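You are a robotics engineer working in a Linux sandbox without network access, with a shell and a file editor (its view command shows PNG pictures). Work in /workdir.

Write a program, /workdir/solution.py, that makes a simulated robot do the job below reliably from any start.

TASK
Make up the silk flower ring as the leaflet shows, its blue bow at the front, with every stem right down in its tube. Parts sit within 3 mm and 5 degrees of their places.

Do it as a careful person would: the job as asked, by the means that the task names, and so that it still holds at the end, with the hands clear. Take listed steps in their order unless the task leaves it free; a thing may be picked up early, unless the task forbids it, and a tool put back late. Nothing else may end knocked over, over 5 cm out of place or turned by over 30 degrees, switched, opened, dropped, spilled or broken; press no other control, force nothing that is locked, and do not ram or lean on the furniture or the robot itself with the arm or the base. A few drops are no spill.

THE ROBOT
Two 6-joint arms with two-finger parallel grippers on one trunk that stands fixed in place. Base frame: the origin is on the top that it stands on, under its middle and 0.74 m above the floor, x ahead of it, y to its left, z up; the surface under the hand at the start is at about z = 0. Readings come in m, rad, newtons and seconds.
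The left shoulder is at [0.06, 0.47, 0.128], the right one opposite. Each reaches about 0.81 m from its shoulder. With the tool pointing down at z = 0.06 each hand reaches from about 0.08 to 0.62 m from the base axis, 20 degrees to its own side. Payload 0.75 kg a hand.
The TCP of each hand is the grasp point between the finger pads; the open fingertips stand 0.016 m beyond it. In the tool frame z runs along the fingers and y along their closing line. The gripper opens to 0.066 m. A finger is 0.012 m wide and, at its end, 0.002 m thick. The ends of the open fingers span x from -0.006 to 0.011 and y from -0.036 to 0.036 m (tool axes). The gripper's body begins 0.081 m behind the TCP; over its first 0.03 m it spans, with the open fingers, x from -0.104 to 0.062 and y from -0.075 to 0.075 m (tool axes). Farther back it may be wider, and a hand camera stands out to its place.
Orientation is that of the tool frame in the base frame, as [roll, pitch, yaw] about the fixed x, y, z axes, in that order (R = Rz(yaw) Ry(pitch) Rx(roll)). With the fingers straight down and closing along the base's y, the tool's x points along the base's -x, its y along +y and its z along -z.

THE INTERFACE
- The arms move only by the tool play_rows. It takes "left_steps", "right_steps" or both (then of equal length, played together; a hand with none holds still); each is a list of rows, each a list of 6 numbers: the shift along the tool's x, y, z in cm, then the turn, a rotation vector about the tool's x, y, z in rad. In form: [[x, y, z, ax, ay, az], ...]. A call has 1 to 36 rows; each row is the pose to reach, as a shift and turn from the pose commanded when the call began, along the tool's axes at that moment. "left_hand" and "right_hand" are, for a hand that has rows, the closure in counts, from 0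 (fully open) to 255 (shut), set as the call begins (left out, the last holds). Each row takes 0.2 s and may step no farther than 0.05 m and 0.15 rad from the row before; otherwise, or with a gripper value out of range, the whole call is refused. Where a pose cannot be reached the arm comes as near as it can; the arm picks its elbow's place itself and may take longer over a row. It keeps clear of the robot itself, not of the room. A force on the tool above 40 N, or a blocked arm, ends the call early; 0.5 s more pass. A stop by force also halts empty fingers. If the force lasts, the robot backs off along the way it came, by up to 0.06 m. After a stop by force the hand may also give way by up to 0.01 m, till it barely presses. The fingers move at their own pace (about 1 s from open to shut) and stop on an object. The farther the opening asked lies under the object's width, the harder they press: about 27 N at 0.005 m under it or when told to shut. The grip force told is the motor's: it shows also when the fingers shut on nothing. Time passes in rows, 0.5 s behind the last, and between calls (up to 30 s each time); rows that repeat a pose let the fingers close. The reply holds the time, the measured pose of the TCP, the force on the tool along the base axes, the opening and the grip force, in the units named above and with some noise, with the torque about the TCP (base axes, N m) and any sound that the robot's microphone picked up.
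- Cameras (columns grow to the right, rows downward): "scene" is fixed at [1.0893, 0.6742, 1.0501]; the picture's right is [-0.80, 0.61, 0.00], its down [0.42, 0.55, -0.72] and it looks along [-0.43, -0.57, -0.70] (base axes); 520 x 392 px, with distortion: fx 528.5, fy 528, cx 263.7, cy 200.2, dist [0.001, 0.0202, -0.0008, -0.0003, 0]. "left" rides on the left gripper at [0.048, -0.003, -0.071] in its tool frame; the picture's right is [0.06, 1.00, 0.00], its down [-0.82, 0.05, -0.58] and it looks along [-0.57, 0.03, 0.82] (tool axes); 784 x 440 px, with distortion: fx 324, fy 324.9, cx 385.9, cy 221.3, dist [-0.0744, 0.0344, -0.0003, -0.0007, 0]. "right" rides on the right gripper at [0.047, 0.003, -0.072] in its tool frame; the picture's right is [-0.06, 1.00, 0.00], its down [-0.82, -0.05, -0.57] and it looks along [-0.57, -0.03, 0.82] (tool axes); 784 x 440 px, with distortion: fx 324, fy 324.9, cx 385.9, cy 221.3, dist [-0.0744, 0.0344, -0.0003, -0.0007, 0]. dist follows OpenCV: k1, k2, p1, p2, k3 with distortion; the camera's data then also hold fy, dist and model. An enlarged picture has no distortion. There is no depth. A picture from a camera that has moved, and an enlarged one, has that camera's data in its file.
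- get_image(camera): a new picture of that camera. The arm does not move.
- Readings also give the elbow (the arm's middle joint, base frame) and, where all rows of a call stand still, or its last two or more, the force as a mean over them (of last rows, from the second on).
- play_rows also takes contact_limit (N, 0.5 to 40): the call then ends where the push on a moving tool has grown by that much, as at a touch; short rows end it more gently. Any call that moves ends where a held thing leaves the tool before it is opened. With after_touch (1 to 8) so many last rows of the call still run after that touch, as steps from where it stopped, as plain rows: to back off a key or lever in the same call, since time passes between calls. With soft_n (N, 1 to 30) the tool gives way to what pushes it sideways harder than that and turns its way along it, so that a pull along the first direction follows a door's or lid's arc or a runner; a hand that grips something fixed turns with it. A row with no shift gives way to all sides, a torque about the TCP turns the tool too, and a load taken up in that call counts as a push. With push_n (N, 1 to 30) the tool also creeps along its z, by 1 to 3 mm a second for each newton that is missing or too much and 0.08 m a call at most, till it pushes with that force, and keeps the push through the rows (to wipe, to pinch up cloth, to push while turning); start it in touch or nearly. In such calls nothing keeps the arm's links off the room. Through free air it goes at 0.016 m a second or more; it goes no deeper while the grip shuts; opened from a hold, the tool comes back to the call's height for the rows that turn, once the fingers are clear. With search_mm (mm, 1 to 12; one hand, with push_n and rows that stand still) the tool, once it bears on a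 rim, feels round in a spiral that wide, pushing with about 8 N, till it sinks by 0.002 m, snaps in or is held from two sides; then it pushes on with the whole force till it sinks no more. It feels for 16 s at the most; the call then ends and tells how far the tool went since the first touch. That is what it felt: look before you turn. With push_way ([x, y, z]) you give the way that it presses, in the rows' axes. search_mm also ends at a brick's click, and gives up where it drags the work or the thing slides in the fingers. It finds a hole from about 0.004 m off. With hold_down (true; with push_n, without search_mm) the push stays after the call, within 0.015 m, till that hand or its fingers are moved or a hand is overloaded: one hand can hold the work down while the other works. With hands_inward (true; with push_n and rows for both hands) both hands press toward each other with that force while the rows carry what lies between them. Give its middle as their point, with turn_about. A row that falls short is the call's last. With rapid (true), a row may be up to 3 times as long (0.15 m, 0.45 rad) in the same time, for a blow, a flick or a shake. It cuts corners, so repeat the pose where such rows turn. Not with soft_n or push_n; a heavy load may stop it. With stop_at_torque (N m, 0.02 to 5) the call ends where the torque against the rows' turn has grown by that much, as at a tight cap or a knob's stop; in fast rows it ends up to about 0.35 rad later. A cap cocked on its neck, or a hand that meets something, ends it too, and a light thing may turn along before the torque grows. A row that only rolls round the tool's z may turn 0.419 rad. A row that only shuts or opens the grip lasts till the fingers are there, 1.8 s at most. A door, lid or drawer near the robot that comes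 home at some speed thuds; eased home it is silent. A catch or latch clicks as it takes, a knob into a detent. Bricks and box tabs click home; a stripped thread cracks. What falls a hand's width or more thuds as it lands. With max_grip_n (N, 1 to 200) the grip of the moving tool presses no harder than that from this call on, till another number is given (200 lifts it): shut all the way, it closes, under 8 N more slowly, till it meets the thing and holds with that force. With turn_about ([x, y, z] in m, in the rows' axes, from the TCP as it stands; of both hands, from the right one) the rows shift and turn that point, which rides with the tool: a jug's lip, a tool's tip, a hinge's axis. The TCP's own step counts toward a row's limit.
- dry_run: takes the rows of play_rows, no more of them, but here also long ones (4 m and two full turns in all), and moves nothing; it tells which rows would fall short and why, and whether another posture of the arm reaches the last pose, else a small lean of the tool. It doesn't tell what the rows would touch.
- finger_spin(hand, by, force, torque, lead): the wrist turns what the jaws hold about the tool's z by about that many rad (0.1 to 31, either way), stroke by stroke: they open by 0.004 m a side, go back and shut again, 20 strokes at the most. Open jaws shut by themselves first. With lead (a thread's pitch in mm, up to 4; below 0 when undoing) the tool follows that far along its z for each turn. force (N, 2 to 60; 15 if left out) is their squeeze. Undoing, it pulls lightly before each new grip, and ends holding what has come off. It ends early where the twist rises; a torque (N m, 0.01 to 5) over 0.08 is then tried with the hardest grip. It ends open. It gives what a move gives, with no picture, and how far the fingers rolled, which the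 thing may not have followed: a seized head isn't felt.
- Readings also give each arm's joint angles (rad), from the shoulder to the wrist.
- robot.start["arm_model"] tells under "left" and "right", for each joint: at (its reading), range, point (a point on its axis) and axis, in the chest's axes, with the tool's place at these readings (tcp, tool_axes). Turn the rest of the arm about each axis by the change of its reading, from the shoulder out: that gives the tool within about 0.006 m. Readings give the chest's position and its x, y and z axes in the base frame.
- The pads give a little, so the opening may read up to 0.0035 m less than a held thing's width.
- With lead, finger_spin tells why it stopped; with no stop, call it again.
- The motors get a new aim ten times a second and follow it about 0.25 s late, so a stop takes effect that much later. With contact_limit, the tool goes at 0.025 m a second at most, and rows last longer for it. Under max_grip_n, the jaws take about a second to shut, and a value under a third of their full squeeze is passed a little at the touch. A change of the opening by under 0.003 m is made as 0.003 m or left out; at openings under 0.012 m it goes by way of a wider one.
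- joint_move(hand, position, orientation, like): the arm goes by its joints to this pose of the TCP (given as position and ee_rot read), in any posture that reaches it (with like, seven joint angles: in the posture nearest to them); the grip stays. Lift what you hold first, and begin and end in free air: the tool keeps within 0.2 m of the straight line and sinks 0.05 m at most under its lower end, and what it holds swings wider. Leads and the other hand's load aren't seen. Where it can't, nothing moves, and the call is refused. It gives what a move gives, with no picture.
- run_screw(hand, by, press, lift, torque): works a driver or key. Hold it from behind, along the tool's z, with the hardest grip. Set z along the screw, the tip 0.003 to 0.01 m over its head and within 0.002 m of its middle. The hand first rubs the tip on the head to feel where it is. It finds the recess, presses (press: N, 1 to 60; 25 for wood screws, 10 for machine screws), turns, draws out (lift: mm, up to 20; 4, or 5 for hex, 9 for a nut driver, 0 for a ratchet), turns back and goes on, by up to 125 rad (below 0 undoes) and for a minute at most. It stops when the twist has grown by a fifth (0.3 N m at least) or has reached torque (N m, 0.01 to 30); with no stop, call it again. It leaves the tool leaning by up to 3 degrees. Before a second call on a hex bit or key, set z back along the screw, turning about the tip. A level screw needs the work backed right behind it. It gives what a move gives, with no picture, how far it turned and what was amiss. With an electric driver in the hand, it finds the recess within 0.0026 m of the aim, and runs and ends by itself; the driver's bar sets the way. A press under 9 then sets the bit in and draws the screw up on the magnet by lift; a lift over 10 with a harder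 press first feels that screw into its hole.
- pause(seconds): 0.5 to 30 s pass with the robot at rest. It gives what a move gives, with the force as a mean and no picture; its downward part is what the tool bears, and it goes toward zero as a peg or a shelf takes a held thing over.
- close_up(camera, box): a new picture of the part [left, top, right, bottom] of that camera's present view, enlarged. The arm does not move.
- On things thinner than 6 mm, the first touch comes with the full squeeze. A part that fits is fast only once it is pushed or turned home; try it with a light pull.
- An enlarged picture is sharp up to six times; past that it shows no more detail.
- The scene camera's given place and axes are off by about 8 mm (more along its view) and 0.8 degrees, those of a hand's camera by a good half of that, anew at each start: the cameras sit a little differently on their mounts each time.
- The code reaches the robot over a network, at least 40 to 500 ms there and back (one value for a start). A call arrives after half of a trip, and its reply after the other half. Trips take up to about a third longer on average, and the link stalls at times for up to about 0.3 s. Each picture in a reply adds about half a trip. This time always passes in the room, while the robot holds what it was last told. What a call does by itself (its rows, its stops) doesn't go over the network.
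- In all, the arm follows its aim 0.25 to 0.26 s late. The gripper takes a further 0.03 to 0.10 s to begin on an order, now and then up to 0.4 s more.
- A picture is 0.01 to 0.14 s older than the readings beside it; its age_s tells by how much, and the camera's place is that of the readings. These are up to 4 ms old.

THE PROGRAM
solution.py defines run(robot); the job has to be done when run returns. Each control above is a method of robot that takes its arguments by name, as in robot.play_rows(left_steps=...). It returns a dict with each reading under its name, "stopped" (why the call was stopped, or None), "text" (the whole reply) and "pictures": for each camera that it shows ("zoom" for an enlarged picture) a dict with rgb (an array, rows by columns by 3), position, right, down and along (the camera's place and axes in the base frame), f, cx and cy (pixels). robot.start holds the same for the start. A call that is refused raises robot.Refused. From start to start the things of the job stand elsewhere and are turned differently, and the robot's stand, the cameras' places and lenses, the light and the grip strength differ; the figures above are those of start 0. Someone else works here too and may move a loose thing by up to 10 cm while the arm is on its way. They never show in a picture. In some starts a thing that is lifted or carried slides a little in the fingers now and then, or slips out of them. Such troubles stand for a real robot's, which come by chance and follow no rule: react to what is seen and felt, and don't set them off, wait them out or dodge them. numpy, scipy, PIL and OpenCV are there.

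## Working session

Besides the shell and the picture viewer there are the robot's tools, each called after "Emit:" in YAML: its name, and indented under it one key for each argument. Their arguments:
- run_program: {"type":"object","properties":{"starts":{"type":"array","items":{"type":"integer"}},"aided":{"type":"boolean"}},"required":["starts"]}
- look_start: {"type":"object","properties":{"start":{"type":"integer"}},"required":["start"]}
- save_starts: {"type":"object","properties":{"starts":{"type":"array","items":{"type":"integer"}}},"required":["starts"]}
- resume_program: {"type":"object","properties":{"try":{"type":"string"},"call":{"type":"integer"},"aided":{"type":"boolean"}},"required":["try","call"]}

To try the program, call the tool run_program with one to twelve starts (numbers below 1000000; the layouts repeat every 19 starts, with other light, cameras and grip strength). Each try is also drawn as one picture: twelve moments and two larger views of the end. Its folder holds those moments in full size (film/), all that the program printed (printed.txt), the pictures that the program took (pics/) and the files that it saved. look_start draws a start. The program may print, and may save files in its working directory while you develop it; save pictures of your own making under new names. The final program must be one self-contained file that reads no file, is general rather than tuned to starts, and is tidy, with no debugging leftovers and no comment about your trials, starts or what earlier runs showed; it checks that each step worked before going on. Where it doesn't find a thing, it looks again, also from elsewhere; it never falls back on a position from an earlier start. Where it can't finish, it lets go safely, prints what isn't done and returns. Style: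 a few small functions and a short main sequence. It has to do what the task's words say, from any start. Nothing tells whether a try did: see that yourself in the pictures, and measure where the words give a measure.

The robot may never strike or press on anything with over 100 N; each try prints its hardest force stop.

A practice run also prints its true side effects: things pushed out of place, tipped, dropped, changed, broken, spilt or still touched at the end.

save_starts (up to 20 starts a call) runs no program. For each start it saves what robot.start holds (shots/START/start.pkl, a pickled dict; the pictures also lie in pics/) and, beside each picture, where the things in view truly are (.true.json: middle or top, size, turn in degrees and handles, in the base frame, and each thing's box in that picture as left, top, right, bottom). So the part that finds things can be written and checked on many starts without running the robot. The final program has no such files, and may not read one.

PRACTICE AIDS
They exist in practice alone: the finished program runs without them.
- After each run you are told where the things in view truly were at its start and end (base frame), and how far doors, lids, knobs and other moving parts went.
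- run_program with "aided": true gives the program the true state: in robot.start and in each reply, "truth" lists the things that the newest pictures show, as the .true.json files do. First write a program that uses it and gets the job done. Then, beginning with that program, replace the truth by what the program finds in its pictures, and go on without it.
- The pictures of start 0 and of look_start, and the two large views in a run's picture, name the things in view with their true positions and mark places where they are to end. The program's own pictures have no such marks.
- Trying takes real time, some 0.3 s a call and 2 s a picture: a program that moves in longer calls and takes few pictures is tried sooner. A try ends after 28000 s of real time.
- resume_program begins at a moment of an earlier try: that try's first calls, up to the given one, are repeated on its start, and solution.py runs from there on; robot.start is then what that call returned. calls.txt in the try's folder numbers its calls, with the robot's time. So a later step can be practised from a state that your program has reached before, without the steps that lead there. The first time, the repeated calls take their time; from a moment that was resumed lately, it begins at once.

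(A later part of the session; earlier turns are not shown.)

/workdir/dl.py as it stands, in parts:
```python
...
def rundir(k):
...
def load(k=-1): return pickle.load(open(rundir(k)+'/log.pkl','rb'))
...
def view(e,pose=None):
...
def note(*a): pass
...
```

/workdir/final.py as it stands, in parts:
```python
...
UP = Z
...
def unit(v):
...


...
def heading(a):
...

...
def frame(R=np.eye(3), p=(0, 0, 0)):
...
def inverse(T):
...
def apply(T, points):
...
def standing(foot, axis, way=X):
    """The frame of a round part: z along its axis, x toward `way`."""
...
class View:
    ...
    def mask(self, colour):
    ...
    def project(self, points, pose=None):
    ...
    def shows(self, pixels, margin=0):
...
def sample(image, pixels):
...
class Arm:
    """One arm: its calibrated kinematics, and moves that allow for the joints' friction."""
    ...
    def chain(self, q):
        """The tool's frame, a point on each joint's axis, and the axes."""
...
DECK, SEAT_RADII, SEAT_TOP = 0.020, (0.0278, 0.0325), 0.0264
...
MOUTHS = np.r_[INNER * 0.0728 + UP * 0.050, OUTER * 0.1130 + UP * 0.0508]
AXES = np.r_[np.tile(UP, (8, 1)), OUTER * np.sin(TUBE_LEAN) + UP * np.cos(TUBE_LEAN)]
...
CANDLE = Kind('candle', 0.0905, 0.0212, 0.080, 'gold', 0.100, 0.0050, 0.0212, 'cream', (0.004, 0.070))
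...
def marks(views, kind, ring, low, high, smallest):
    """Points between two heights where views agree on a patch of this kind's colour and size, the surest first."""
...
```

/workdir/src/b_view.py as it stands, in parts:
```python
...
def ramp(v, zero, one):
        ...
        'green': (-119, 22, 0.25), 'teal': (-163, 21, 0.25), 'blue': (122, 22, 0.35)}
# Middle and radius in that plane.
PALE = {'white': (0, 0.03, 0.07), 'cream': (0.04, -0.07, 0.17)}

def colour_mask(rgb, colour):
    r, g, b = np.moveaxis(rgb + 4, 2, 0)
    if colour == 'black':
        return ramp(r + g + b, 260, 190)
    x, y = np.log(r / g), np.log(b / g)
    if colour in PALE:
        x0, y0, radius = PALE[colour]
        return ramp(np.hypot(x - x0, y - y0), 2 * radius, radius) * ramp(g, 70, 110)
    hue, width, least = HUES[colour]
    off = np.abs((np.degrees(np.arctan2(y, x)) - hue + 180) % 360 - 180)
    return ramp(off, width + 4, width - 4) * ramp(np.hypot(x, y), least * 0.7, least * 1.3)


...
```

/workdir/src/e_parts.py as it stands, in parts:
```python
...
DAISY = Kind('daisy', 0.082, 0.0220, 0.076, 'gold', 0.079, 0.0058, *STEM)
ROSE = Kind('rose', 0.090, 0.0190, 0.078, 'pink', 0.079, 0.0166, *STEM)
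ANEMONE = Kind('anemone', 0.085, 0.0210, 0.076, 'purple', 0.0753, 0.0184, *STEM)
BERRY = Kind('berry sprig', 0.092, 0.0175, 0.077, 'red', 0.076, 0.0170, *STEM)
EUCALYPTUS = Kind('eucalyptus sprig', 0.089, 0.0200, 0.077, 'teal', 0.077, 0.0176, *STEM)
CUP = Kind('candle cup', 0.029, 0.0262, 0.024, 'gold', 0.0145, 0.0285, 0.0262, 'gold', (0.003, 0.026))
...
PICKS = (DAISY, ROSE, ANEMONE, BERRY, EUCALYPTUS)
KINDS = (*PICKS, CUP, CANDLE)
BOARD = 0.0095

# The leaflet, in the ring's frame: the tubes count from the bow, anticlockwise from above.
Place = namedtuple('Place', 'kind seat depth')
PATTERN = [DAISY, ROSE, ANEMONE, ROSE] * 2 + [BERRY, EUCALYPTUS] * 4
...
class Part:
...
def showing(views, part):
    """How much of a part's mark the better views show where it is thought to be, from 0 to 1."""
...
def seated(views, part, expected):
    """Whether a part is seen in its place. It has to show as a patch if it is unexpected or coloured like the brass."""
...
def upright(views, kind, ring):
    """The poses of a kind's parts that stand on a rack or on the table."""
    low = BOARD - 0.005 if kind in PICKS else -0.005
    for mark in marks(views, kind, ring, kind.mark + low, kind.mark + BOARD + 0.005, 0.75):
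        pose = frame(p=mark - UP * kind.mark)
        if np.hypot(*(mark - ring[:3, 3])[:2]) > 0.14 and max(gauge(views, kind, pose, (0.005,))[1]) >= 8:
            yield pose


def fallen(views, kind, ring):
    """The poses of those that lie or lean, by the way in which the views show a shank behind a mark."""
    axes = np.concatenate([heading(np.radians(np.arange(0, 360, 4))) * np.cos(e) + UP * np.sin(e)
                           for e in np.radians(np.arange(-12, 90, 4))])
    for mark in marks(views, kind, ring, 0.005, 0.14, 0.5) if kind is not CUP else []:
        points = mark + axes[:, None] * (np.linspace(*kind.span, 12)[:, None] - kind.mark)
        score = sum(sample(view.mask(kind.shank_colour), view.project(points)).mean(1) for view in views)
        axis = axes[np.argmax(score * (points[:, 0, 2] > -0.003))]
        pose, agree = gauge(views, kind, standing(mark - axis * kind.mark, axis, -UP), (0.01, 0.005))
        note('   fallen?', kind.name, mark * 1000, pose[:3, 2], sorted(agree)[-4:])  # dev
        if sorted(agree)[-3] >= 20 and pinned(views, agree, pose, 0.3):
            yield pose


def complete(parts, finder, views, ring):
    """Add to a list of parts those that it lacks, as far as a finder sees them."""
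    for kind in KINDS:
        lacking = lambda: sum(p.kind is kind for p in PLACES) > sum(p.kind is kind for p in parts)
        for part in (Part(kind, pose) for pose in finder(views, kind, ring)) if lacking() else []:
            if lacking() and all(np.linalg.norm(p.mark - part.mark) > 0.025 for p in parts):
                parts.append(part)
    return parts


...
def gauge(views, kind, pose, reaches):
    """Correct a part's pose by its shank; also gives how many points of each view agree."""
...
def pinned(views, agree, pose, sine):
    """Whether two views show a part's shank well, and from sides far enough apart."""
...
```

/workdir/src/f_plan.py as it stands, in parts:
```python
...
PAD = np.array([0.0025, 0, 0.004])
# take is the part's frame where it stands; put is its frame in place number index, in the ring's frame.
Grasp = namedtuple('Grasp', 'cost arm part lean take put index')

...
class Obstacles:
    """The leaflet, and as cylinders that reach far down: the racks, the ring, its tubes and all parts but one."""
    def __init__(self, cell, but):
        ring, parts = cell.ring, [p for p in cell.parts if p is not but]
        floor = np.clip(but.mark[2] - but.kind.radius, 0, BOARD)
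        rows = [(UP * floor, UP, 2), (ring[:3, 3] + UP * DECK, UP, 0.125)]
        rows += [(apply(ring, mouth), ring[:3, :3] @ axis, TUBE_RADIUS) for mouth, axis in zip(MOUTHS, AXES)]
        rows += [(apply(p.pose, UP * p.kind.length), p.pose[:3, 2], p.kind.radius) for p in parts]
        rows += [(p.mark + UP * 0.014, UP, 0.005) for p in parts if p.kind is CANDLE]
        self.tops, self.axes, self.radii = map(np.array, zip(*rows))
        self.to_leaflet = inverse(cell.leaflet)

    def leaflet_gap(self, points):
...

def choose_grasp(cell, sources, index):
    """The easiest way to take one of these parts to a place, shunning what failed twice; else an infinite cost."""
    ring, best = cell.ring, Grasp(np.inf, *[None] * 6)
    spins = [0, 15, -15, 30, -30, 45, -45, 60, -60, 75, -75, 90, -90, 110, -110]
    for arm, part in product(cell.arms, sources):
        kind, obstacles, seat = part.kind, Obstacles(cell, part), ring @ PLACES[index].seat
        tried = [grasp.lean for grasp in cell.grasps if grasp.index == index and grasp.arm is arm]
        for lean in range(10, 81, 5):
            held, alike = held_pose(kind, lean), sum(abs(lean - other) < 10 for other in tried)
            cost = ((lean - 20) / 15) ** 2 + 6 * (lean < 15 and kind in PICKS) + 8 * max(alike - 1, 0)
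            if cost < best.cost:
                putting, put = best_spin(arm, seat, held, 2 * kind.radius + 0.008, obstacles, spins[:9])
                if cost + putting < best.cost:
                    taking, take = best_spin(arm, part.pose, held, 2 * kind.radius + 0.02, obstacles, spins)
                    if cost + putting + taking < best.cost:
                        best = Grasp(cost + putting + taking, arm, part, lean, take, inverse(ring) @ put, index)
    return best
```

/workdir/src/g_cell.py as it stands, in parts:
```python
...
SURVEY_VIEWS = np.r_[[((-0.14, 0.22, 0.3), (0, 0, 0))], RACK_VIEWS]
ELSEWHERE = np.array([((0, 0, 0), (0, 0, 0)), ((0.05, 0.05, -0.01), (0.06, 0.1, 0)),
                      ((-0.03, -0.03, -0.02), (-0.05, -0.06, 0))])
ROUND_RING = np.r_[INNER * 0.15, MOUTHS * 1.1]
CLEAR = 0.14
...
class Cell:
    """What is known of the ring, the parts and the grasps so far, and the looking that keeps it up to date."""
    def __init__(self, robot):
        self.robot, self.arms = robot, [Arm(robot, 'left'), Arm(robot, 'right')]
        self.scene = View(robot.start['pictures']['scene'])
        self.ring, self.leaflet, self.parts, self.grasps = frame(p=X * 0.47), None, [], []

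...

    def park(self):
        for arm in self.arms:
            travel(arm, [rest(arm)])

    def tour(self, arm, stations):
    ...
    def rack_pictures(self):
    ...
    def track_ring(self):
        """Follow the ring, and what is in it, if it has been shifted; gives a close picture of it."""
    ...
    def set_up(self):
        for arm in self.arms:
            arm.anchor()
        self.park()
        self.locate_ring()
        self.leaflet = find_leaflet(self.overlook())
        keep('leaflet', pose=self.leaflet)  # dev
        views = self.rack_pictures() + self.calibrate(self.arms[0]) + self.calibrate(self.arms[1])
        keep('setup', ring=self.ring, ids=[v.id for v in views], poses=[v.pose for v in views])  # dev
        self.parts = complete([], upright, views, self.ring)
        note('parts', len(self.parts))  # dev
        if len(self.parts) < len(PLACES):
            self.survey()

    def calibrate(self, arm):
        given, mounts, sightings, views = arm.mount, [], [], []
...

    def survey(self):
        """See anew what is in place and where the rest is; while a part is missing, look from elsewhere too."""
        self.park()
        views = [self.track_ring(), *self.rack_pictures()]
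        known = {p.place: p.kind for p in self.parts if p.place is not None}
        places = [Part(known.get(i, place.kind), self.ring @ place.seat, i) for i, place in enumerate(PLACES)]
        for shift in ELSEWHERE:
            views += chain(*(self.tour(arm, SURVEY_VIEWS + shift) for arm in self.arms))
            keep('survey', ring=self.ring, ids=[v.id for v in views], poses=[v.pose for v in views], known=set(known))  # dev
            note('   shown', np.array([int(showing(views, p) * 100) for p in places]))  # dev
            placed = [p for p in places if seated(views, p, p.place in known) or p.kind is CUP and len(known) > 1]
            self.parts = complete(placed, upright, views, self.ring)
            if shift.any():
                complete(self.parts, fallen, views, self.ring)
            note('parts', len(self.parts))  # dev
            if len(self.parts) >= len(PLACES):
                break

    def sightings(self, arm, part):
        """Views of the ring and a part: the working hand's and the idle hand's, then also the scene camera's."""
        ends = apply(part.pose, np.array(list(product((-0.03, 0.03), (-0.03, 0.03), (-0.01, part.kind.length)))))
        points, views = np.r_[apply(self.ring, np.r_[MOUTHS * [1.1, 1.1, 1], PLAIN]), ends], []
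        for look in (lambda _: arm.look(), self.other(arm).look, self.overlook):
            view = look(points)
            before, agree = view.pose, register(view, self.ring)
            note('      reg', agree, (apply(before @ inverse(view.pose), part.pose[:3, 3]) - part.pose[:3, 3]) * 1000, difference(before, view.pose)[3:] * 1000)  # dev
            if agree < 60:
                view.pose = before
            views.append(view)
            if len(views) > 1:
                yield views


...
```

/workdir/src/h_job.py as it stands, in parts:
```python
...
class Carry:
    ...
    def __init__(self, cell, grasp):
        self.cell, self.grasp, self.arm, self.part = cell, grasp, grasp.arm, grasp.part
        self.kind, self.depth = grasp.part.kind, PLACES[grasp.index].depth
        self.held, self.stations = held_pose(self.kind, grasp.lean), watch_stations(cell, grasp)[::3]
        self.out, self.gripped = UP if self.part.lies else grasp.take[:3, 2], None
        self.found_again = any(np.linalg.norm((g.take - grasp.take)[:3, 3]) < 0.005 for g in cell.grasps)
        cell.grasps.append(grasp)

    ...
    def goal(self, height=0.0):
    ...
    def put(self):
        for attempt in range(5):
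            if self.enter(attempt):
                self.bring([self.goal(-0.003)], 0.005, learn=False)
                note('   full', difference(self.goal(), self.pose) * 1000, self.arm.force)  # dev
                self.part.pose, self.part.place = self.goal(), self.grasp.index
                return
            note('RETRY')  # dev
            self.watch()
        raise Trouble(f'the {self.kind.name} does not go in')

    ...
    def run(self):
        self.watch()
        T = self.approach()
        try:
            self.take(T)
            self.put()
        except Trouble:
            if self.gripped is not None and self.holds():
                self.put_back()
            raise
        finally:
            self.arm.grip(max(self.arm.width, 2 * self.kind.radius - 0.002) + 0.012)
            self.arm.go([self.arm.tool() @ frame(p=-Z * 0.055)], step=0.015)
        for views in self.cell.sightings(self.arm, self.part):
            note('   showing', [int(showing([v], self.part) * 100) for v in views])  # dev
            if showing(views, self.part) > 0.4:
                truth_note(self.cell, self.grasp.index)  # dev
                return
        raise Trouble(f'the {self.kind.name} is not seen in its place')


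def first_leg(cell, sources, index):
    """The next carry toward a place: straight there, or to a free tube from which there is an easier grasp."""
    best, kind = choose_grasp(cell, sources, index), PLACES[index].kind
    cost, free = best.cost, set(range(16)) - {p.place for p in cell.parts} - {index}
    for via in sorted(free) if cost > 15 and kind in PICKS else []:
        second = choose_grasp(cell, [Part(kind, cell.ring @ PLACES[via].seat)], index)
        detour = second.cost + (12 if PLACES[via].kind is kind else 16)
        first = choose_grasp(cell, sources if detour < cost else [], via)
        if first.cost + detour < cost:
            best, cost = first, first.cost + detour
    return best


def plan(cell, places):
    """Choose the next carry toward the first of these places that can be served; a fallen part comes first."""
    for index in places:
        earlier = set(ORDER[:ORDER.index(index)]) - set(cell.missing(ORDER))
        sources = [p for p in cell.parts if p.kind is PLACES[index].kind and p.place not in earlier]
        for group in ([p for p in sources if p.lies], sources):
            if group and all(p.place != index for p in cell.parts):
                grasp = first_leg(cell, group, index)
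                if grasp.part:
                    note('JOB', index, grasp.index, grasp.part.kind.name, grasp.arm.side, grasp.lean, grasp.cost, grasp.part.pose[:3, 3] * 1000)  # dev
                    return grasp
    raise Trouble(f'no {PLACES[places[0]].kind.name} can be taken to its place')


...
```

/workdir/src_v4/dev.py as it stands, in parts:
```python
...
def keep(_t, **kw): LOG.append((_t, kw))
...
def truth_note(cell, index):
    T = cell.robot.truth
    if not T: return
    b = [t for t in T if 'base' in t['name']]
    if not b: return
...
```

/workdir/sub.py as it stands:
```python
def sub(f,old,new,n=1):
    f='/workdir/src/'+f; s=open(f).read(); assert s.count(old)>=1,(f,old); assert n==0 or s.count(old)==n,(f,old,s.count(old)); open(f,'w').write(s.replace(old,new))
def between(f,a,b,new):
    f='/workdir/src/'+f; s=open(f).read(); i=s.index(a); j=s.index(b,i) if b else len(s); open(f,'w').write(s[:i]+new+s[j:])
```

View /workdir/v/m.png

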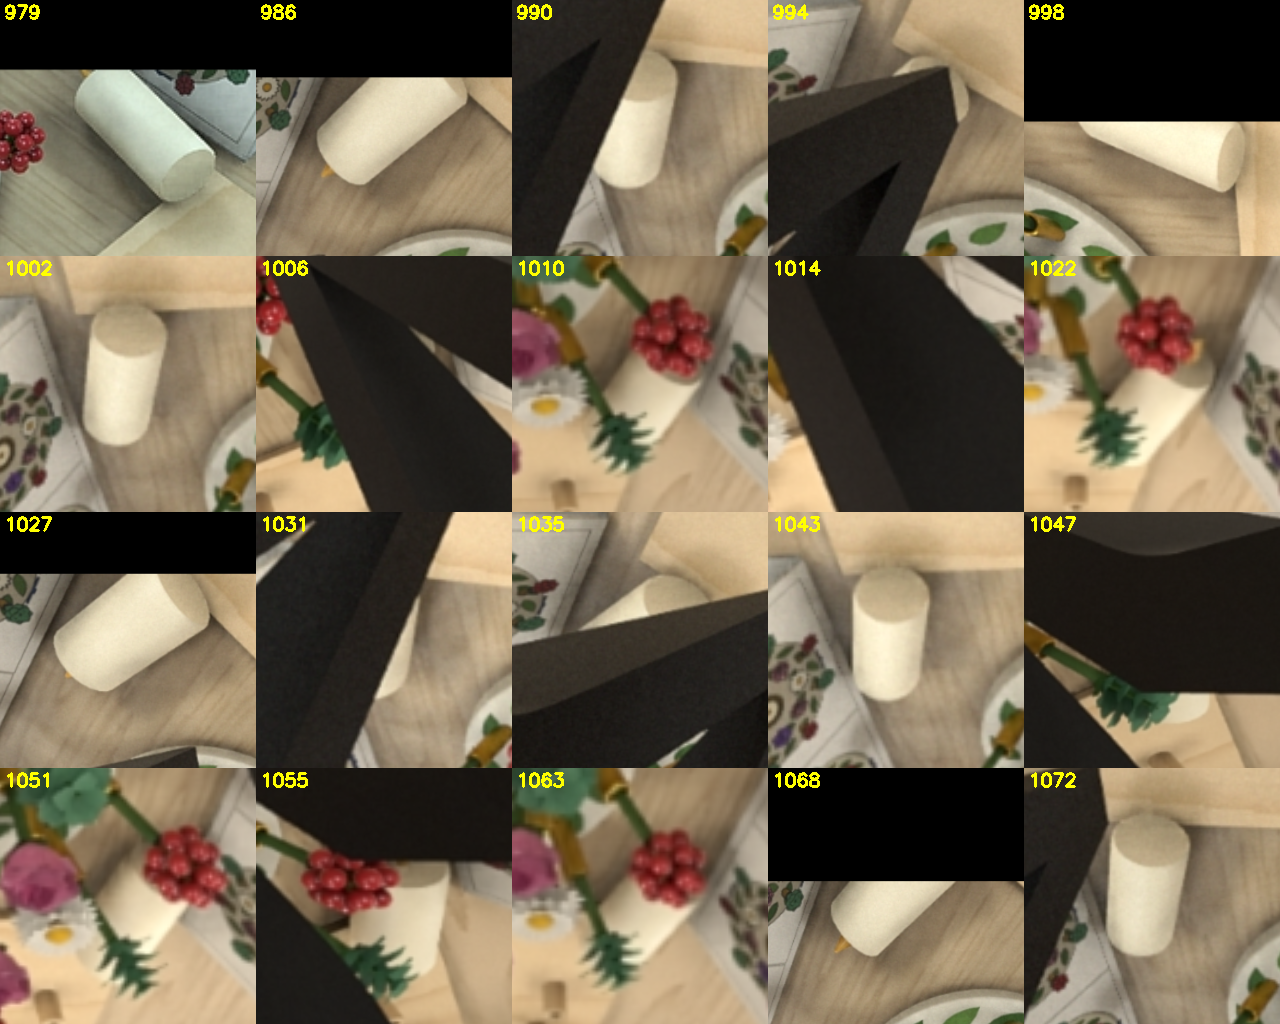

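```bash
cd /workdir; cat > lc1.py <<'EOF'
from dl import *
import time
def pale(v):
    r,g,b=np.moveaxis(v.rgb+4,2,0); x,y=np.log(r/g),np.log(b/g)
    return np.log(r/b), v.mask('cream')
def contrast(views,kind,mark,axes):
    s=np.linspace(*kind.span,6)[:,None]-kind.mark
    pts=mark+axes[:,None]*s; out=[]
    for v in views:
        side=unit(np.cross(axes,mark-v.eye))[:,None]*kind.shank
        w,m=pale(v) if not hasattr(v,'pl') else v.pl; v.pl=(w,m)
        at=lambda im,k: sample(im,v.project(pts+side*k))
        ins=np.maximum(at(w,-0.55),at(w,0.55)); mm=np.minimum(at(m,-0.55),at(m,0.55))
        c=np.minimum(at(w,-1.45)-ins,at(w,1.45)-ins)
        c2=(np.clip(at(w,-1.45)-ins,0,0.15)+np.clip(at(w,1.45)-ins,0,0.15))/2
        ok=v.shows(v.project(pts))*np.linalg.norm(np.cross(axes,unit(mark-v.eye)),axis=1)[:,None]
        out.append([(np.clip(c,0,0.15)*mm*ok).mean(1)/0.15,(c2*mm*ok).mean(1)/0.15])
    return np.array(out)
axes = np.concatenate([heading(np.radians(np.arange(0, 360, 4))) * np.cos(e) + UP * np.sin(e) for e in np.radians(np.arange(-28, 90, 4))])
L=load('020_start30015')
for S in [e[1] for e in L if e[0]=='survey'][:3]:
    vs=[view(L[i],p) for i,p in zip(S['ids'],S['poses'])]
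    print(len(vs))
    for mark in marks(vs,CANDLE,S['ring'],0.005,0.14,0.5):
        C=contrast(vs,CANDLE,mark,axes); ok=(mark[2]-axes[:,2]*0.1>0.015)|(axes[:,2]>0.9)
        o=[]
        for k in (0,1):
            sc=C[:,k].sum(0)*ok; b=sc.argmax(); o+=[axes[b],round(float(sc[b]),2),np.sort(C[:,k,b])[-3:]]
        print(np.round(mark*1000),*o)
EOF
python3 lc1.py
```

```text
13
[543. -56.  99.] [0.72 0.69 0.07] 0.98 [0.11 0.12 0.28] [-0.3   0.93 -0.21] 1.36 [0.22 0.3  0.32]
[398. -44.  99.] [0.12 0.66 0.74] 1.92 [0.27 0.56 0.65] [0.12 0.66 0.74] 2.34 [0.31 0.58 0.65]
[ 360. -410.   30.] [-0.86 -0.31 -0.41] 0.47 [0.11 0.11 0.15] [-0.94  0.34 -0.07] 1.6 [0.22 0.29 0.34]
[ 449. -330.   31.] [ 0.95 -0.27  0.14] 0.78 [0.12 0.16 0.27] [-0.88 -0.06 -0.47] 1.47 [0.21 0.26 0.29]
[ 450. -408.   30.] [-0.92 -0.26 -0.28] 0.75 [0.13 0.14 0.27] [-0.88 -0.25 -0.41] 1.86 [0.3  0.31 0.32]
[441. 324.  31.] [-0.81  0.43 -0.41] 0.62 [0.07 0.18 0.32] [-0.88  0.32 -0.34] 1.79 [0.26 0.31 0.49]
[351. 328.  30.] [-0.37  0.92  0.14] 0.3 [0.06 0.06 0.07] [-0.94  0.2  -0.28] 1.29 [0.15 0.22 0.39]
[ 359. -332.   31.] [-0.93 -0.34  0.14] 0.47 [0.09 0.11 0.13] [-0.93 -0.34  0.14] 1.17 [0.2  0.25 0.28]
23
[543. -57. 100.] [-0.17 -0.7   0.69] 1.49 [0.15 0.17 0.23] [-0.58 -0.56  0.59] 2.65 [0.25 0.25 0.25]
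[398. -44.  99.] [0.12 0.66 0.74] 2.12 [0.26 0.56 0.65] [ 1.    0.   -0.07] 2.84 [0.4  0.42 0.48]
[ 450. -408.   31.] [-0.96 -0.2  -0.21] 1.05 [0.15 0.16 0.19] [-0.92 -0.26 -0.28] 3.04 [0.3  0.37 0.37]
[ 449. -330.   30.] [ 0.95 -0.27  0.14] 0.99 [0.15 0.19 0.27] [-0.87 -0.12 -0.47] 2.32 [0.21 0.25 0.25]
[ 360. -410.   31.] [-0.97 -0.14 -0.21] 0.62 [0.09 0.09 0.16] [-0.95 -0.13 -0.28] 2.2 [0.25 0.27 0.33]
[441. 325.  32.] [-0.88  0.32 -0.34] 0.73 [0.08 0.19 0.24] [-0.9   0.33 -0.28] 2.42 [0.22 0.26 0.43]
[531. 320.  29.] [0.67 0.74 0.07] 1.06 [0.14 0.16 0.17] [-0.71  0.69  0.14] 2.4 [0.2  0.22 0.26]
[351. 328.  30.] [-0.37  0.92  0.14] 0.43 [0.06 0.06 0.07] [-0.94  0.2  -0.28] 2.05 [0.22 0.39 0.39]
[ 359. -331.   30.] [-0.93 -0.34  0.14] 0.91 [0.13 0.15 0.16] [-0.93 -0.34  0.14] 2.26 [0.24 0.28 0.32]
[720. 185.  63.] [ 0.21 -0.86  0.47] 0.74 [0.03 0.06 0.65] [ 0.37 -0.08  0.93] 0.94 [0.11 0.13 0.36]
[ 447. -252.   28.] [-0.99  0.14  0.07] 1.24 [0.17 0.18 0.23] [-0.99  0.14  0.07] 2.25 [0.17 0.21 0.25]
[ 357. -254.   31.] [-0.24 -0.97  0.07] 0.74 [0.05 0.31 0.31] [-0.94  0.34  0.  ] 1.84 [0.18 0.2  0.25]
33
[543. -57.  99.] [-0.35 -0.73  0.59] 1.85 [0.2  0.2  0.21] [-0.58 -0.56  0.59] 3.28 [0.24 0.25 0.25]
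[398. -44.  99.] [0.16 0.65 0.74] 3.35 [0.33 0.5  0.56] [ 0.96 -0.28  0.  ] 4.32 [0.43 0.54 0.55]
[ 449. -330.   30.] [ 0.95 -0.27  0.14] 1.75 [0.19 0.19 0.27] [-0.87 -0.12 -0.47] 3.49 [0.23 0.24 0.26]
[ 450. -408.   31.] [-0.94 -0.2  -0.28] 1.34 [0.13 0.14 0.2 ] [-0.9  -0.26 -0.34] 4.43 [0.31 0.35 0.4 ]
[ 360. -410.   31.] [-0.92 -0.2  -0.34] 1.14 [0.27 0.27 0.35] [-0.93 -0.13 -0.34] 3.31 [0.29 0.35 0.38]
[ 359. -332.   31.] [-0.93 -0.34  0.14] 1.26 [0.13 0.14 0.16] [-0.93 -0.34  0.14] 3.37 [0.24 0.28 0.32]
[296.  40.  23.] [-0.3  -0.93 -0.21] 4.48 [0.4  0.44 0.76] [-0.3  -0.93 -0.21] 7.17 [0.47 0.55 0.77]
[441. 325.  32.] [-0.97 -0.21 -0.14] 1.42 [0.32 0.36 0.37] [-0.88  0.32 -0.34] 3.92 [0.33 0.51 0.67]
[531. 320.  29.] [0.67 0.74 0.07] 1.36 [0.16 0.17 0.17] [-0.71  0.69  0.14] 3.61 [0.22 0.26 0.26]
[347. 251.  31.] [0.29 0.24 0.93] 0.74 [0.09 0.11 0.44] [-0.86 -0.18 -0.47] 3.15 [0.33 0.38 0.4 ]
[351. 328.  30.] [-0.37  0.92  0.14] 0.57 [0.06 0.06 0.07] [-0.94  0.2  -0.28] 2.99 [0.34 0.39 0.39]
[437. 247.  32.] [-0.87 -0.46  0.14] 1.2 [0.13 0.14 0.16] [-0.88 -0.47  0.07] 4.3 [0.33 0.33 0.35]
[720. 185.  63.] [ 0.33 -0.82  0.47] 0.85 [0.05 0.13 0.64] [ 0.28 -0.87  0.41] 1.27 [0.11 0.3  0.65]
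[ 447. -252.   28.] [-1.   -0.07  0.07] 1.74 [0.22 0.22 0.27] [ 0.98 -0.21  0.  ] 3.64 [0.21 0.27 0.29]
[ 357. -254.   31.] [-0.37 -0.92  0.14] 1.35 [0.2  0.21 0.33] [-0.6  -0.77 -0.21] 2.76 [0.25 0.26 0.31]
```

```bash
cd /workdir; cp -r src src_v5; python3 - <<'EOF'
from sub import *
sub('b_view.py',"# Middle and radius in that plane.\nPALE = {'white': (0, 0.03, 0.07), 'cream': (0.04, -0.07, 0.17)}","# How far from white, in that plane, a pale colour ends, and how near it counts in full.\nPALE = {'white': (0.14, 0.07), 'cream': (0.5, 0.08)}")
sub('b_view.py',"        x0, y0, radius = PALE[colour]\n        return ramp(np.hypot(x - x0, y - y0), 2 * radius, radius) * ramp(g, 70, 110)\n",
"        return ramp(np.hypot(x, y - 0.03), *PALE[colour]) * ramp(g, 70, 110)\n")
between('e_parts.py','def fallen(','def complete(','''def contrast(view, kind, mark, axes):
    """How much of a shank, from 0 to 1, stands out behind a mark along each of these axes."""
    points = mark + axes[:, None] * (np.linspace(*kind.span, 8)[:, None] - kind.mark)
    side = unit(np.cross(axes, mark - view.eye))[:, None] * (kind.shank + 0.007)
    left, middle, right = (sample(view.mask(kind.shank_colour), view.project(points + side * k)) for k in (-1, 0, 1))
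    sideways = np.linalg.norm(np.cross(axes, unit(mark - view.eye)), axis=1)
    return ramp(middle - np.maximum(left, right), 0, 0.2).mean(1) * ramp(sideways, 0, 0.7)


def fallen(views, kind, ring):
    """The poses of those that lie or lean, by the way in which the views show a shank behind a mark."""
    axes = np.concatenate([heading(np.radians(np.arange(0, 360, 4))) * np.cos(e) + UP * np.sin(e)
                           for e in np.radians(np.arange(-28, 90, 4))])
    for mark in marks(views, kind, ring, 0.005, 0.14, 0.5) if kind is not CUP else []:
        scores = np.array([contrast(view, kind, mark, axes) for view in views])
        best = np.argmax(scores.sum(0) * (mark[2] - axes[:, 2] * kind.mark > -0.006))
        pose = standing(mark - axes[best] * kind.mark, axes[best], -UP)
        pose, agree = gauge(views, kind, pose, (0.0085 + kind.shank / 2, 0.007, 0.005))
        note('   fallen?', kind.name, mark * 1000, axes[best], pose[:3, 2], sorted(agree)[-4:], np.sort(scores[:, best])[-3:])  # dev
        if sorted(scores[:, best])[-2] > 0.5 and sorted(agree)[-3] >= 18 and pinned(views, agree, pose, 0.3):
            yield pose


''')
EOF
cat > lc2.py <<'EOF'
import dl
from dl import *
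def nt(*a): print(' '.join(np.array2string(np.asarray(x), precision=2) if isinstance(x,np.ndarray) else str(x) for x in a))
dl.note=nt
L=load('020_start30015')
for S in [e[1] for e in L if e[0]=='survey'][2:5:2]:
    vs=[view(L[i],p) for i,p in zip(S['ids'],S['poses'])]
    print(len(vs)); print([p[:3,3] for p in fallen(vs,CANDLE,S['ring'])])
def up(vs,ring,kinds):
    for kind in kinds:
        low = BOARD - 0.005 if kind in PICKS else -0.005
        for n,mark in enumerate(marks(vs, kind, ring, kind.mark + low, kind.mark + BOARD + 0.005, 0.75)):
            if np.hypot(*(mark - ring[:3, 3])[:2]) > 0.14:
                ag=sorted(gauge(vs, kind, frame(p=mark - UP * kind.mark), (0.005,))[1])
                yield kind,n,mark,ag,np.sort([contrast(v,kind,mark,UP[None])[0] for v in vs])
for S in [e[1] for e in L if e[0]=='survey']:
    vs=[view(L[i],p) for i,p in zip(S['ids'],S['poses'])]
    for k,n,m,ag,c in up(vs,S['ring'],[CANDLE]): print('phantom',m*1000,ag[-3:],c[-3:])
for r in sorted(glob.glob('runs/0[12][570]_start*/log.pkl'))[2:]:
    L=pickle.load(open(r,'rb')); S=[e[1] for e in L if e[0]=='setup']
    if not S or len(L[S[0]['ids'][0]])<4: continue
    S=S[0]; vs=[view(L[i],p) for i,p in zip(S['ids'],S['poses'])]
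    R=list(up(vs,S['ring'],KINDS))
    P=[x for x in R if x[0] in PICKS]
    print(r[5:19],len(R),'picks min',min(x[3][-1] for x in P),min(x[3][-2] for x in P),round(min(x[4][-1] for x in P),2),[(x[0].name,x[3][-2:],x[4][-2:]) for x in R if x[0] not in PICKS])
EOF
python3 lc2.py | cut -c1-220
```

```text
33
   fallen? candle [542.88 -56.58  99.48] [-0.67 -0.05  0.74] [-0.66 -0.04  0.75] [5, 6, 11, 12] [0.85 0.89 0.99]
   fallen? candle [397.55 -43.51  99.37] [-0.41  0.15  0.9 ] [-0.38  0.14  0.91] [10, 11, 11, 13] [0.62 0.67 0.9 ]
   fallen? candle [ 448.58 -330.02   30.36] [-0.8  -0.5   0.34] [-0.81 -0.49  0.32] [10, 10, 11, 11] [0.34 0.38 0.42]
   fallen? candle [ 449.62 -408.     30.68] [-0.93 -0.13 -0.34] [-0.95 -0.16 -0.26] [6, 7, 7, 10] [0.5  0.55 0.64]
   fallen? candle [ 360.1  -409.61   30.53] [-0.92 -0.2  -0.34] [-0.96 -0.21 -0.18] [9, 11, 12, 12] [0.44 0.46 0.5 ]
   fallen? candle [ 358.65 -331.68   30.77] [-0.94 -0.27  0.21] [-0.97 -0.23  0.03] [8, 8, 10, 14] [0.3  0.32 0.35]
   fallen? candle [296.41  40.12  22.8 ] [-0.31 -0.95  0.  ] [-0.31 -0.95 -0.09] [24, 25, 25, 25] [1. 1. 1.]
   fallen? candle [440.92 324.64  32.24] [ 0.68 -0.57 -0.47] [ 0.63 -0.53 -0.57] [9, 10, 10, 10] [0.38 0.46 0.51]
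   fallen? candle [530.85 320.15  29.5 ] [ 0.94 -0.27 -0.21] [ 0.95 -0.31  0.  ] [13, 18, 21, 23] [0.45 0.46 0.46]
   fallen? candle [347.41 250.58  30.7 ] [0.41 0.84 0.34] [0.42 0.84 0.35] [2, 4, 9, 15] [0.48 0.58 0.67]
   fallen? candle [351.37 328.12  29.72] [-0.96 -0.2  -0.21] [-0.96 -0.26 -0.04] [7, 7, 10, 17] [0.47 0.48 0.53]
   fallen? candle [437.21 247.32  32.27] [-0.88 -0.32  0.34] [-0.91 -0.29  0.3 ] [10, 12, 12, 23] [0.32 0.48 0.57]
   fallen? candle [719.73 185.38  62.59] [ 0.47 -0.6   0.64] [ 0.48 -0.66  0.57] [4, 7, 7, 20] [0.62 0.75 1.  ]
   fallen? candle [ 447.5  -251.61   28.18] [-0.44 -0.9  -0.07] [-0.45 -0.89 -0.06] [6, 6, 8, 15] [0.54 0.55 0.57]
   fallen? candle [ 357.47 -253.84   30.7 ] [-0.8  -0.58  0.14] [-0.85 -0.42  0.31] [17, 18, 18, 20] [0.35 0.37 0.39]
[array([0.33, 0.14, 0.03])]
23
   fallen? candle [542.81 -56.64  99.55] [-0.67 -0.05  0.74] [-0.67 -0.05  0.74] [5, 6, 6, 9] [0.88 0.88 0.99]
   fallen? candle [397.64 -44.03  99.43] [-0.93  0.34  0.14] [-0.95  0.28  0.16] [4, 4, 6, 10] [0.62 0.62 0.62]
   fallen? candle [ 449.53 -408.38   31.51] [-0.9  -0.26 -0.34] [-0.94 -0.24 -0.25] [4, 9, 9, 14] [0.39 0.54 0.73]
   fallen? candle [ 359.9  -409.61   31.08] [-0.88  0.47 -0.07] [-0.92  0.38  0.05] [7, 8, 13, 18] [0.32 0.38 0.4 ]
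   fallen? candle [440.82 324.33  30.39] [ 0.59 -0.66 -0.47] [ 0.61 -0.6  -0.52] [5, 9, 12, 12] [0.43 0.43 0.52]
   fallen? candle [530.94 320.32  30.19] [ 0.94 -0.27 -0.21] [ 0.95 -0.29 -0.06] [7, 9, 10, 12] [0.43 0.44 0.47]
   fallen? candle [ 448.3  -330.45   31.37] [ 0.42 -0.86  0.28] [ 0.39 -0.88  0.26] [6, 9, 12, 12] [0.46 0.48 0.56]
   fallen? candle [351.31 328.34  30.2 ] [-0.96 -0.2  -0.21] [-0.97 -0.23 -0.06] [8, 11, 15, 17] [0.37 0.38 0.44]
   fallen? candle [ 358.57 -331.95   31.16] [-0.94 -0.27  0.21] [-0.95 -0.29  0.12] [8, 10, 11, 11] [0.29 0.31 0.32]
   fallen? candle [720.99 187.29  66.36] [ 0.4  -0.6   0.69] [ 0.39 -0.6   0.7 ] [0, 5, 7, 15] [0.5  0.88 0.88]
   fallen? candle [297.1   40.91  26.15] [-0.31 -0.95  0.  ] [-0.31 -0.95 -0.09] [19, 21, 25, 25] [0.88 0.89 1.  ]
   fallen? candle [434.   168.46  28.31] [-0.37  0.92 -0.07] [-0.37  0.93  0.03] [8, 9, 11, 15] [0.42 0.48 0.49]
   fallen? candle [ 357.46 -254.23   31.07] [-0.1  -0.96  0.28] [-0.13 -0.98  0.13] [6, 7, 14, 16] [0.45 0.5  0.94]
[array([0.33, 0.14, 0.03])]
phantom [ 661.64 -249.47  112.68] [0, 11, 18] [0.19 0.34 0.41]
015_start1008/ 18 picks min 9 6 0.44 [('candle cup', [28, 28], array([1., 1.])), ('candle', [25, 25], array([0.64, 0.79]))]
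015_start4002/ 18 picks min 13 7 0.42 [('candle cup', [30, 31], array([1., 1.])), ('candle', [25, 25], array([0.64, 0.81]))]
015_start5004/ 18 picks min 11 8 0.47 [('candle cup', [29, 31], array([1., 1.])), ('candle', [22, 25], array([0.87, 0.93]))]
015_start7013/ 18 picks min 12 8 0.45 [('candle cup', [36, 38], array([1., 1.])), ('candle', [25, 25], array([0.79, 0.81]))]
015_start8015/ 18 picks min 8 8 0.38 [('candle cup', [30, 32], array([1., 1.])), ('candle', [25, 25], array([0.87, 0.95]))]
015_start9017/ 19 picks min 15 6 0.62 [('candle cup', [28, 30], array([1., 1.])), ('candle', [25, 25], array([0.68, 0.7 ])), ('candle', [15, 23], array([0.38, 0.51]))]
017_start10003 18 picks min 13 8 0.43 [('candle cup', [31, 32], array([1., 1.])), ('candle', [25, 25], array([0.65, 0.65]))]
017_start11001 18 picks min 15 7 0.57 [('candle cup', [31, 34], array([1., 1.])), ('candle', [25, 25], array([0.7 , 0.79]))]
017_start11002 18 picks min 9 7 0.37 [('candle cup', [31, 31], array([1., 1.])), ('candle', [25, 25], array([0.7 , 0.73]))]
017_start11003 18 picks min 14 9 0.53 [('candle cup', [31, 35], array([1., 1.])), ('candle', [25, 25], array([0.99, 1.  ]))]
017_start11004 18 picks min 15 9 0.5 [('candle cup', [31, 32], array([1., 1.])), ('candle', [25, 25], array([0.75, 0.85]))]
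017_start11005 18 picks min 11 5 0.39 [('candle cup', [29, 32], array([1., 1.])), ('candle', [25, 25], array([0.68, 0.71]))]
017_start11006 18 picks min 11 8 0.62 [('candle cup', [26, 28], array([1., 1.])), ('candle', [25, 25], array([0.62, 0.84]))]
017_start7013/ 18 picks min 12 8 0.43 [('candle cup', [36, 37], array([1., 1.])), ('candle', [25, 25], array([0.84, 0.87]))]
020_start11008 18 picks min 14 10 0.52 [('candle cup', [29, 30], array([1., 1.])), ('candle', [25, 25], array([0.6 , 0.77]))]
020_start30004 18 picks min 15 9 0.62 [('candle cup', [29, 33], array([1., 1.])), ('candle', [25, 25], array([0.62, 0.69]))]
020_start30006 18 picks min 16 7 0.62 [('candle cup', [28, 31], array([1., 1.])), ('candle', [25, 25], array([0.39, 0.58]))]
020_start30007 18 picks min 13 5 0.5 [('candle cup', [28, 30], array([1., 1.])), ('candle', [25, 25], array([0.68, 0.79]))]
020_start30014 19 picks min 14 7 0.44 [('candle cup', [29, 30], array([1., 1.])), ('candle', [25, 25], array([0.84, 0.89]))]
020_start30015 19 picks min 15 7 0.34 [('candle cup', [34, 35], array([1., 1.])), ('candle cup', [3, 6], array([1., 1.])), ('candle', [25, 25], array([0.64, 0.66]))]
```

```bash
cd /workdir; python3 - <<'EOF'
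from sub import *
sub('e_parts.py',"sorted(scores[:, best])[-2] > 0.5 and","sorted(scores[:, best])[-2] > 0.6 and")
sub('e_parts.py',"""        if np.hypot(*(mark - ring[:3, 3])[:2]) > 0.14 and max(gauge(views, kind, pose, (0.005,))[1]) >= 8:
            yield pose
""","""        if np.hypot(*(mark - ring[:3, 3])[:2]) > 0.14:
            agree = sorted(gauge(views, kind, pose, (0.005,))[1])
            if agree[-1] >= 8 and (kind in PICKS or agree[-2] >= 18):
                yield pose
""")
between('e_parts.py',"Place = namedtuple","STEPS =","""Place = namedtuple('Place', 'index kind seat depth')
PATTERN = [DAISY, ROSE, ANEMONE, ROSE] * 2 + [BERRY, EUCALYPTUS] * 4
PLACES = [Place(i, kind, standing(MOUTHS[i] - AXES[i] * 0.03, AXES[i]), 0.03) for i, kind in enumerate(PATTERN)]
PLACES += [Place(16, CUP, frame(p=UP * DECK), 0.0064), Place(17, CANDLE, frame(p=UP * 0.023), 0.026)]
""")
sub('e_parts.py',"BOARD = 0.0095","BOARD, SOCKET = 0.0095, 0.021")
sub('f_plan.py',"# take is the part's frame where it stands; put is its frame in place number index, in the ring's frame.\nGrasp = namedtuple('Grasp', 'cost arm part lean take put index')",
"# take is the part's frame where it stands; put is its frame in the place, in the ring's frame.\nGrasp = namedtuple('Grasp', 'cost arm part lean take put place')")
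sub('f_plan.py',"def choose_grasp(cell, sources, index):","def choose_grasp(cell, sources, place):")
sub('f_plan.py',"ring @ PLACES[index].seat","ring @ place.seat")
sub('f_plan.py',"if grasp.index == index and grasp.arm is arm]","if grasp.place is place and grasp.arm is arm]")
sub('f_plan.py',"inverse(ring) @ put, index)","inverse(ring) @ put, place)")
sub('f_plan.py',"""        rows += [(apply(p.pose, UP * p.kind.length)""","""        rows += [(socket + UP * SOCKET, UP, 0.008) for socket in cell.sockets]
        rows += [(apply(p.pose, UP * p.kind.length)""")
sub('g_cell.py',"self.ring, self.leaflet, self.parts, self.grasps = frame(p=X * 0.47), None, [], []","self.ring, self.leaflet = frame(p=X * 0.47), None\n        self.sockets, self.parts, self.grasps = [], [], []")
sub('g_cell.py',"""        if len(self.parts) < len(PLACES):
            self.survey()
""","""        if len(self.parts) < len(PLACES):
            self.survey()
        self.sockets = [p.pose[:3, 3] for p in self.parts if p.kind in PICKS and p.place is None]
""")
sub('g_cell.py',"""    def park(self):""","""    def free_places(self, kind):
        \"\"\"Where a part can stand for a while: a pick in any empty tube, the candle between a rack's sockets.\"\"\"
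        if kind in PICKS:
            return [place for place in PLACES[:16] if all(p.place != place.index for p in self.parts)]
        spots = []
        for spot in ((a + b) / 2 for a, b in combinations(self.sockets, 2) if 0.1 < np.linalg.norm(a - b) < 0.14):
            spots += [spot] * all(np.linalg.norm(spot - taken) > 0.04 for taken in self.sockets + spots)
        return [Place(None, kind, inverse(self.ring) @ frame(p=spot), 0.006) for spot in spots if kind is CANDLE]

    def park(self):""")
sub('g_cell.py',"ROUND_RING =","DOWNWARD_VIEWS = np.array([((x, y, 0.3), (x, y - 0.19, 0)) for y in (-0.02, 0.06, 0.14) for x in (-0.04, 0.08)])\nROUND_RING =")
between('g_cell.py',"    def survey(self):","    def sightings(",'''    def searches(self):
        """Sets of views: of the whole work place, of the ground where the last part was taken, then from elsewhere."""
        for shift in ELSEWHERE:
            yield chain(*(self.tour(arm, SURVEY_VIEWS + shift) for arm in self.arms))
            if self.grasps and not shift.any():
                arm, there = self.grasps[-1].arm, (self.grasps[-1].take - self.ring)[:3, 3]
                yield self.tour(arm, DOWNWARD_VIEWS + there * [1, arm.sign, 0])

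    def survey(self):
        """See anew what is in place and where the rest is; while a part is missing, go on searching."""
        self.park()
        views = [self.track_ring(), *self.rack_pictures()]
        known = {p.place: p.kind for p in self.parts if p.place is not None}
        places = [Part(known.get(i, kind), self.ring @ seat, i) for i, kind, seat, _ in PLACES]
        for search, more in enumerate(self.searches()):
            views += more
            keep('survey', ring=self.ring, ids=[v.id for v in views], poses=[v.pose for v in views], known=set(known))  # dev
            note('   shown', np.array([int(showing(views, p) * 100) for p in places]))  # dev
            placed = [p for p in places if seated(views, p, p.place in known) or p.kind is CUP and len(known) > 1]
            self.parts = complete(placed, upright, views, self.ring)
            if search:
                complete(self.parts, fallen, views, self.ring)
            note('parts', len(self.parts))  # dev
            if len(self.parts) >= len(PLACES):
                break

''')
sub('h_job.py',"PLACES[grasp.index].depth","grasp.place.depth")
sub('h_job.py',"self.goal(), self.grasp.index","self.goal(), self.grasp.place.index")
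sub('h_job.py',"truth_note(self.cell, self.grasp.index)  # dev","truth_note(self.cell, self.grasp.place.index)  # dev")
between('h_job.py',"def first_leg(","def plan(",'''def first_leg(cell, sources, place):
    """The next carry toward a place: straight there, or to a free place from which there is an easier grasp."""
    best = choose_grasp(cell, sources, place)
    cost = best.cost
    for via in cell.free_places(place.kind) if cost > 15 else []:
        second = choose_grasp(cell, [Part(place.kind, cell.ring @ via.seat)], place)
        detour = second.cost + (12 if via.kind is place.kind else 16)
        first = choose_grasp(cell, sources if detour < cost else [], via)
        if first.cost + detour < cost:
            best, cost = first, first.cost + detour
    return best


''')
sub('h_job.py',"first_leg(cell, group, index)","first_leg(cell, group, PLACES[index])")
sub('h_job.py',"note('JOB', index, grasp.index,","note('JOB', index, grasp.place.index,")
sub('dev.py',"    if not T: return\n","    if not T or index is None: return\n")
EOF
cat > lc3.py <<'EOF'
from dl import *
import time, types
def mock(L):
    S=[e[1] for e in L if e[0]=='setup'][0]; ring=S['ring']
    cell=Cell.__new__(Cell); rb=types.SimpleNamespace(start=pickle.load(open('shots/0/start.pkl','rb')))
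    cell.arms=[Arm(rb,'left'),Arm(rb,'right')]; cell.ring=ring; cell.leaflet=[e[1] for e in L if e[0]=='leaflet'][0]['pose']; cell.grasps=[]
    parts=complete([],upright,[view(L[i],p) for i,p in zip(S['ids'],S['poses'])],ring)
    cell.sockets=[p.pose[:3,3] for p in parts if p.kind in PICKS]
    home=[p for p in parts if p.kind is CANDLE][0].pose[:3,3]
    cell.parts=[Part(p.kind,ring@p.seat,p.index) for p in PLACES[:17]]
    return cell,home
if __name__=='__main__':
  rng=np.random.default_rng(1)
  for r in sys.argv[1:]:
    cell,home=mock(load(r)); base=cell.parts
    print(r,home,cell.ring[:3,3],cell.leaflet[:3,3],[np.round((cell.ring@p.seat)[:2,3]*1000).tolist() for p in cell.free_places(CANDLE)])
    for a in range(0,360,30):
        ax=heading(np.radians(a)); foot=home*[1,1,0]+ax*0.025+rng.normal(0,0.015,3)*[1,1,0]
        if r=='020_start30015' and a==240: foot=np.array([0.327,0.135,0]); ax=unit(np.array([-0.31,-0.95,0]))
        mid=foot+ax*0.045; z=0.0212+(BOARD if mid[0]>home[0]-0.03 and mid[1]>home[1]-0.03 else 0)
        P=Part(CANDLE,standing(foot+UP*z,ax,-UP)); cell.parts=base+[P]
        pts=apply(P.pose,np.outer(np.linspace(0,0.11,8),Z)); ob=Obstacles(cell,P)
        if ob.leaflet_gap(pts[:7])<0.015 or np.hypot(*(pts-cell.ring[:3,3]).T[:2]).min()<0.135: print(a,'impossible'); continue
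        t=time.time(); d=choose_grasp(cell,[P],PLACES[17]); g=first_leg(cell,[P],PLACES[17])
        print(a,np.round(P.mark*1000),'direct',round(d.cost,1),'leg',round(g.cost,1),g.part and (g.arm.side,g.lean,g.place.index,np.round((cell.ring@g.put)[:2,3]*1000)),round(time.time()-t,1),flush=True)
EOF
(python3 lc3.py 020_start30015 > o1.txt & python3 lc3.py 020_start30004 > o2.txt; wait); cat o1.txt o2.txt
```

```text
020_start30015 [0.34 0.17 0.01] [ 0.47 -0.05  0.  ] [ 0.19 -0.06  0.13] [[404.0, -296.0], [497.0, -370.0], [403.0, -373.0], [481.0, 208.0], [485.0, 287.0], [391.0, 289.0], [493.0, -291.0], [388.0, 208.0]]
0 [475. 186.  31.] direct inf leg 18.1 ('left', 70, None, array([388., 208.])) 4.0
30 [433. 250.  31.] direct 16.1 leg 16.1 ('left', 45, 17, array([470., -50.])) 5.0
60 [399. 291.  31.] direct 16.6 leg 16.6 ('left', 45, 17, array([470., -50.])) 7.6
90 [349. 299.  31.] direct 17.3 leg 17.3 ('left', 45, 17, array([470., -50.])) 4.8
120 [271. 279.  21.] direct 27.3 leg 27.3 ('left', 45, 17, array([470., -50.])) 5.3
150 [245. 237.  21.] direct 24.1 leg 24.1 ('left', 50, 17, array([470., -50.])) 5.4
180 [208. 170.  21.] direct inf leg inf None 6.7
210 impossible
240 [296.  40.  21.] direct inf leg inf None 6.4
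270 [338.  52.  21.] direct inf leg 32.8 ('right', 75, None, array([ 403., -373.])) 5.4
300 impossible
330 [483. 121.  31.] direct inf leg 41.9 ('left', 80, None, array([391., 289.])) 3.8
020_start30004 [0.41 0.15 0.01] [ 0.49 -0.06  0.  ] [ 0.23 -0.1   0.13] [[459.0, -300.0], [549.0, -377.0], [455.0, -377.0], [546.0, 208.0], [538.0, 286.0], [445.0, 275.0], [548.0, -298.0], [452.0, 194.0]]
0 [545. 166.  31.] direct inf leg 40.5 ('left', 80, None, array([546., 208.])) 3.9
30 [503. 230.  31.] direct 19.6 leg 19.6 ('left', 50, 17, array([488., -64.])) 4.0
60 [469. 271.  31.] direct 24.1 leg 24.1 ('left', 45, 17, array([488., -64.])) 5.2
90 [419. 279.  31.] direct 15.5 leg 15.5 ('left', 45, 17, array([488., -64.])) 3.0
120 [341. 259.  21.] direct 19.2 leg 19.2 ('left', 45, 17, array([488., -64.])) 5.0
150 [315. 217.  21.] direct 23.6 leg 23.6 ('left', 45, 17, array([488., -64.])) 6.7
180 [278. 150.  21.] direct inf leg inf None 7.6
210 impossible
240 [311.  17.  21.] direct inf leg inf None 8.0
270 impossible
300 impossible
330 [553. 101.  31.] direct inf leg inf None 4.7
```

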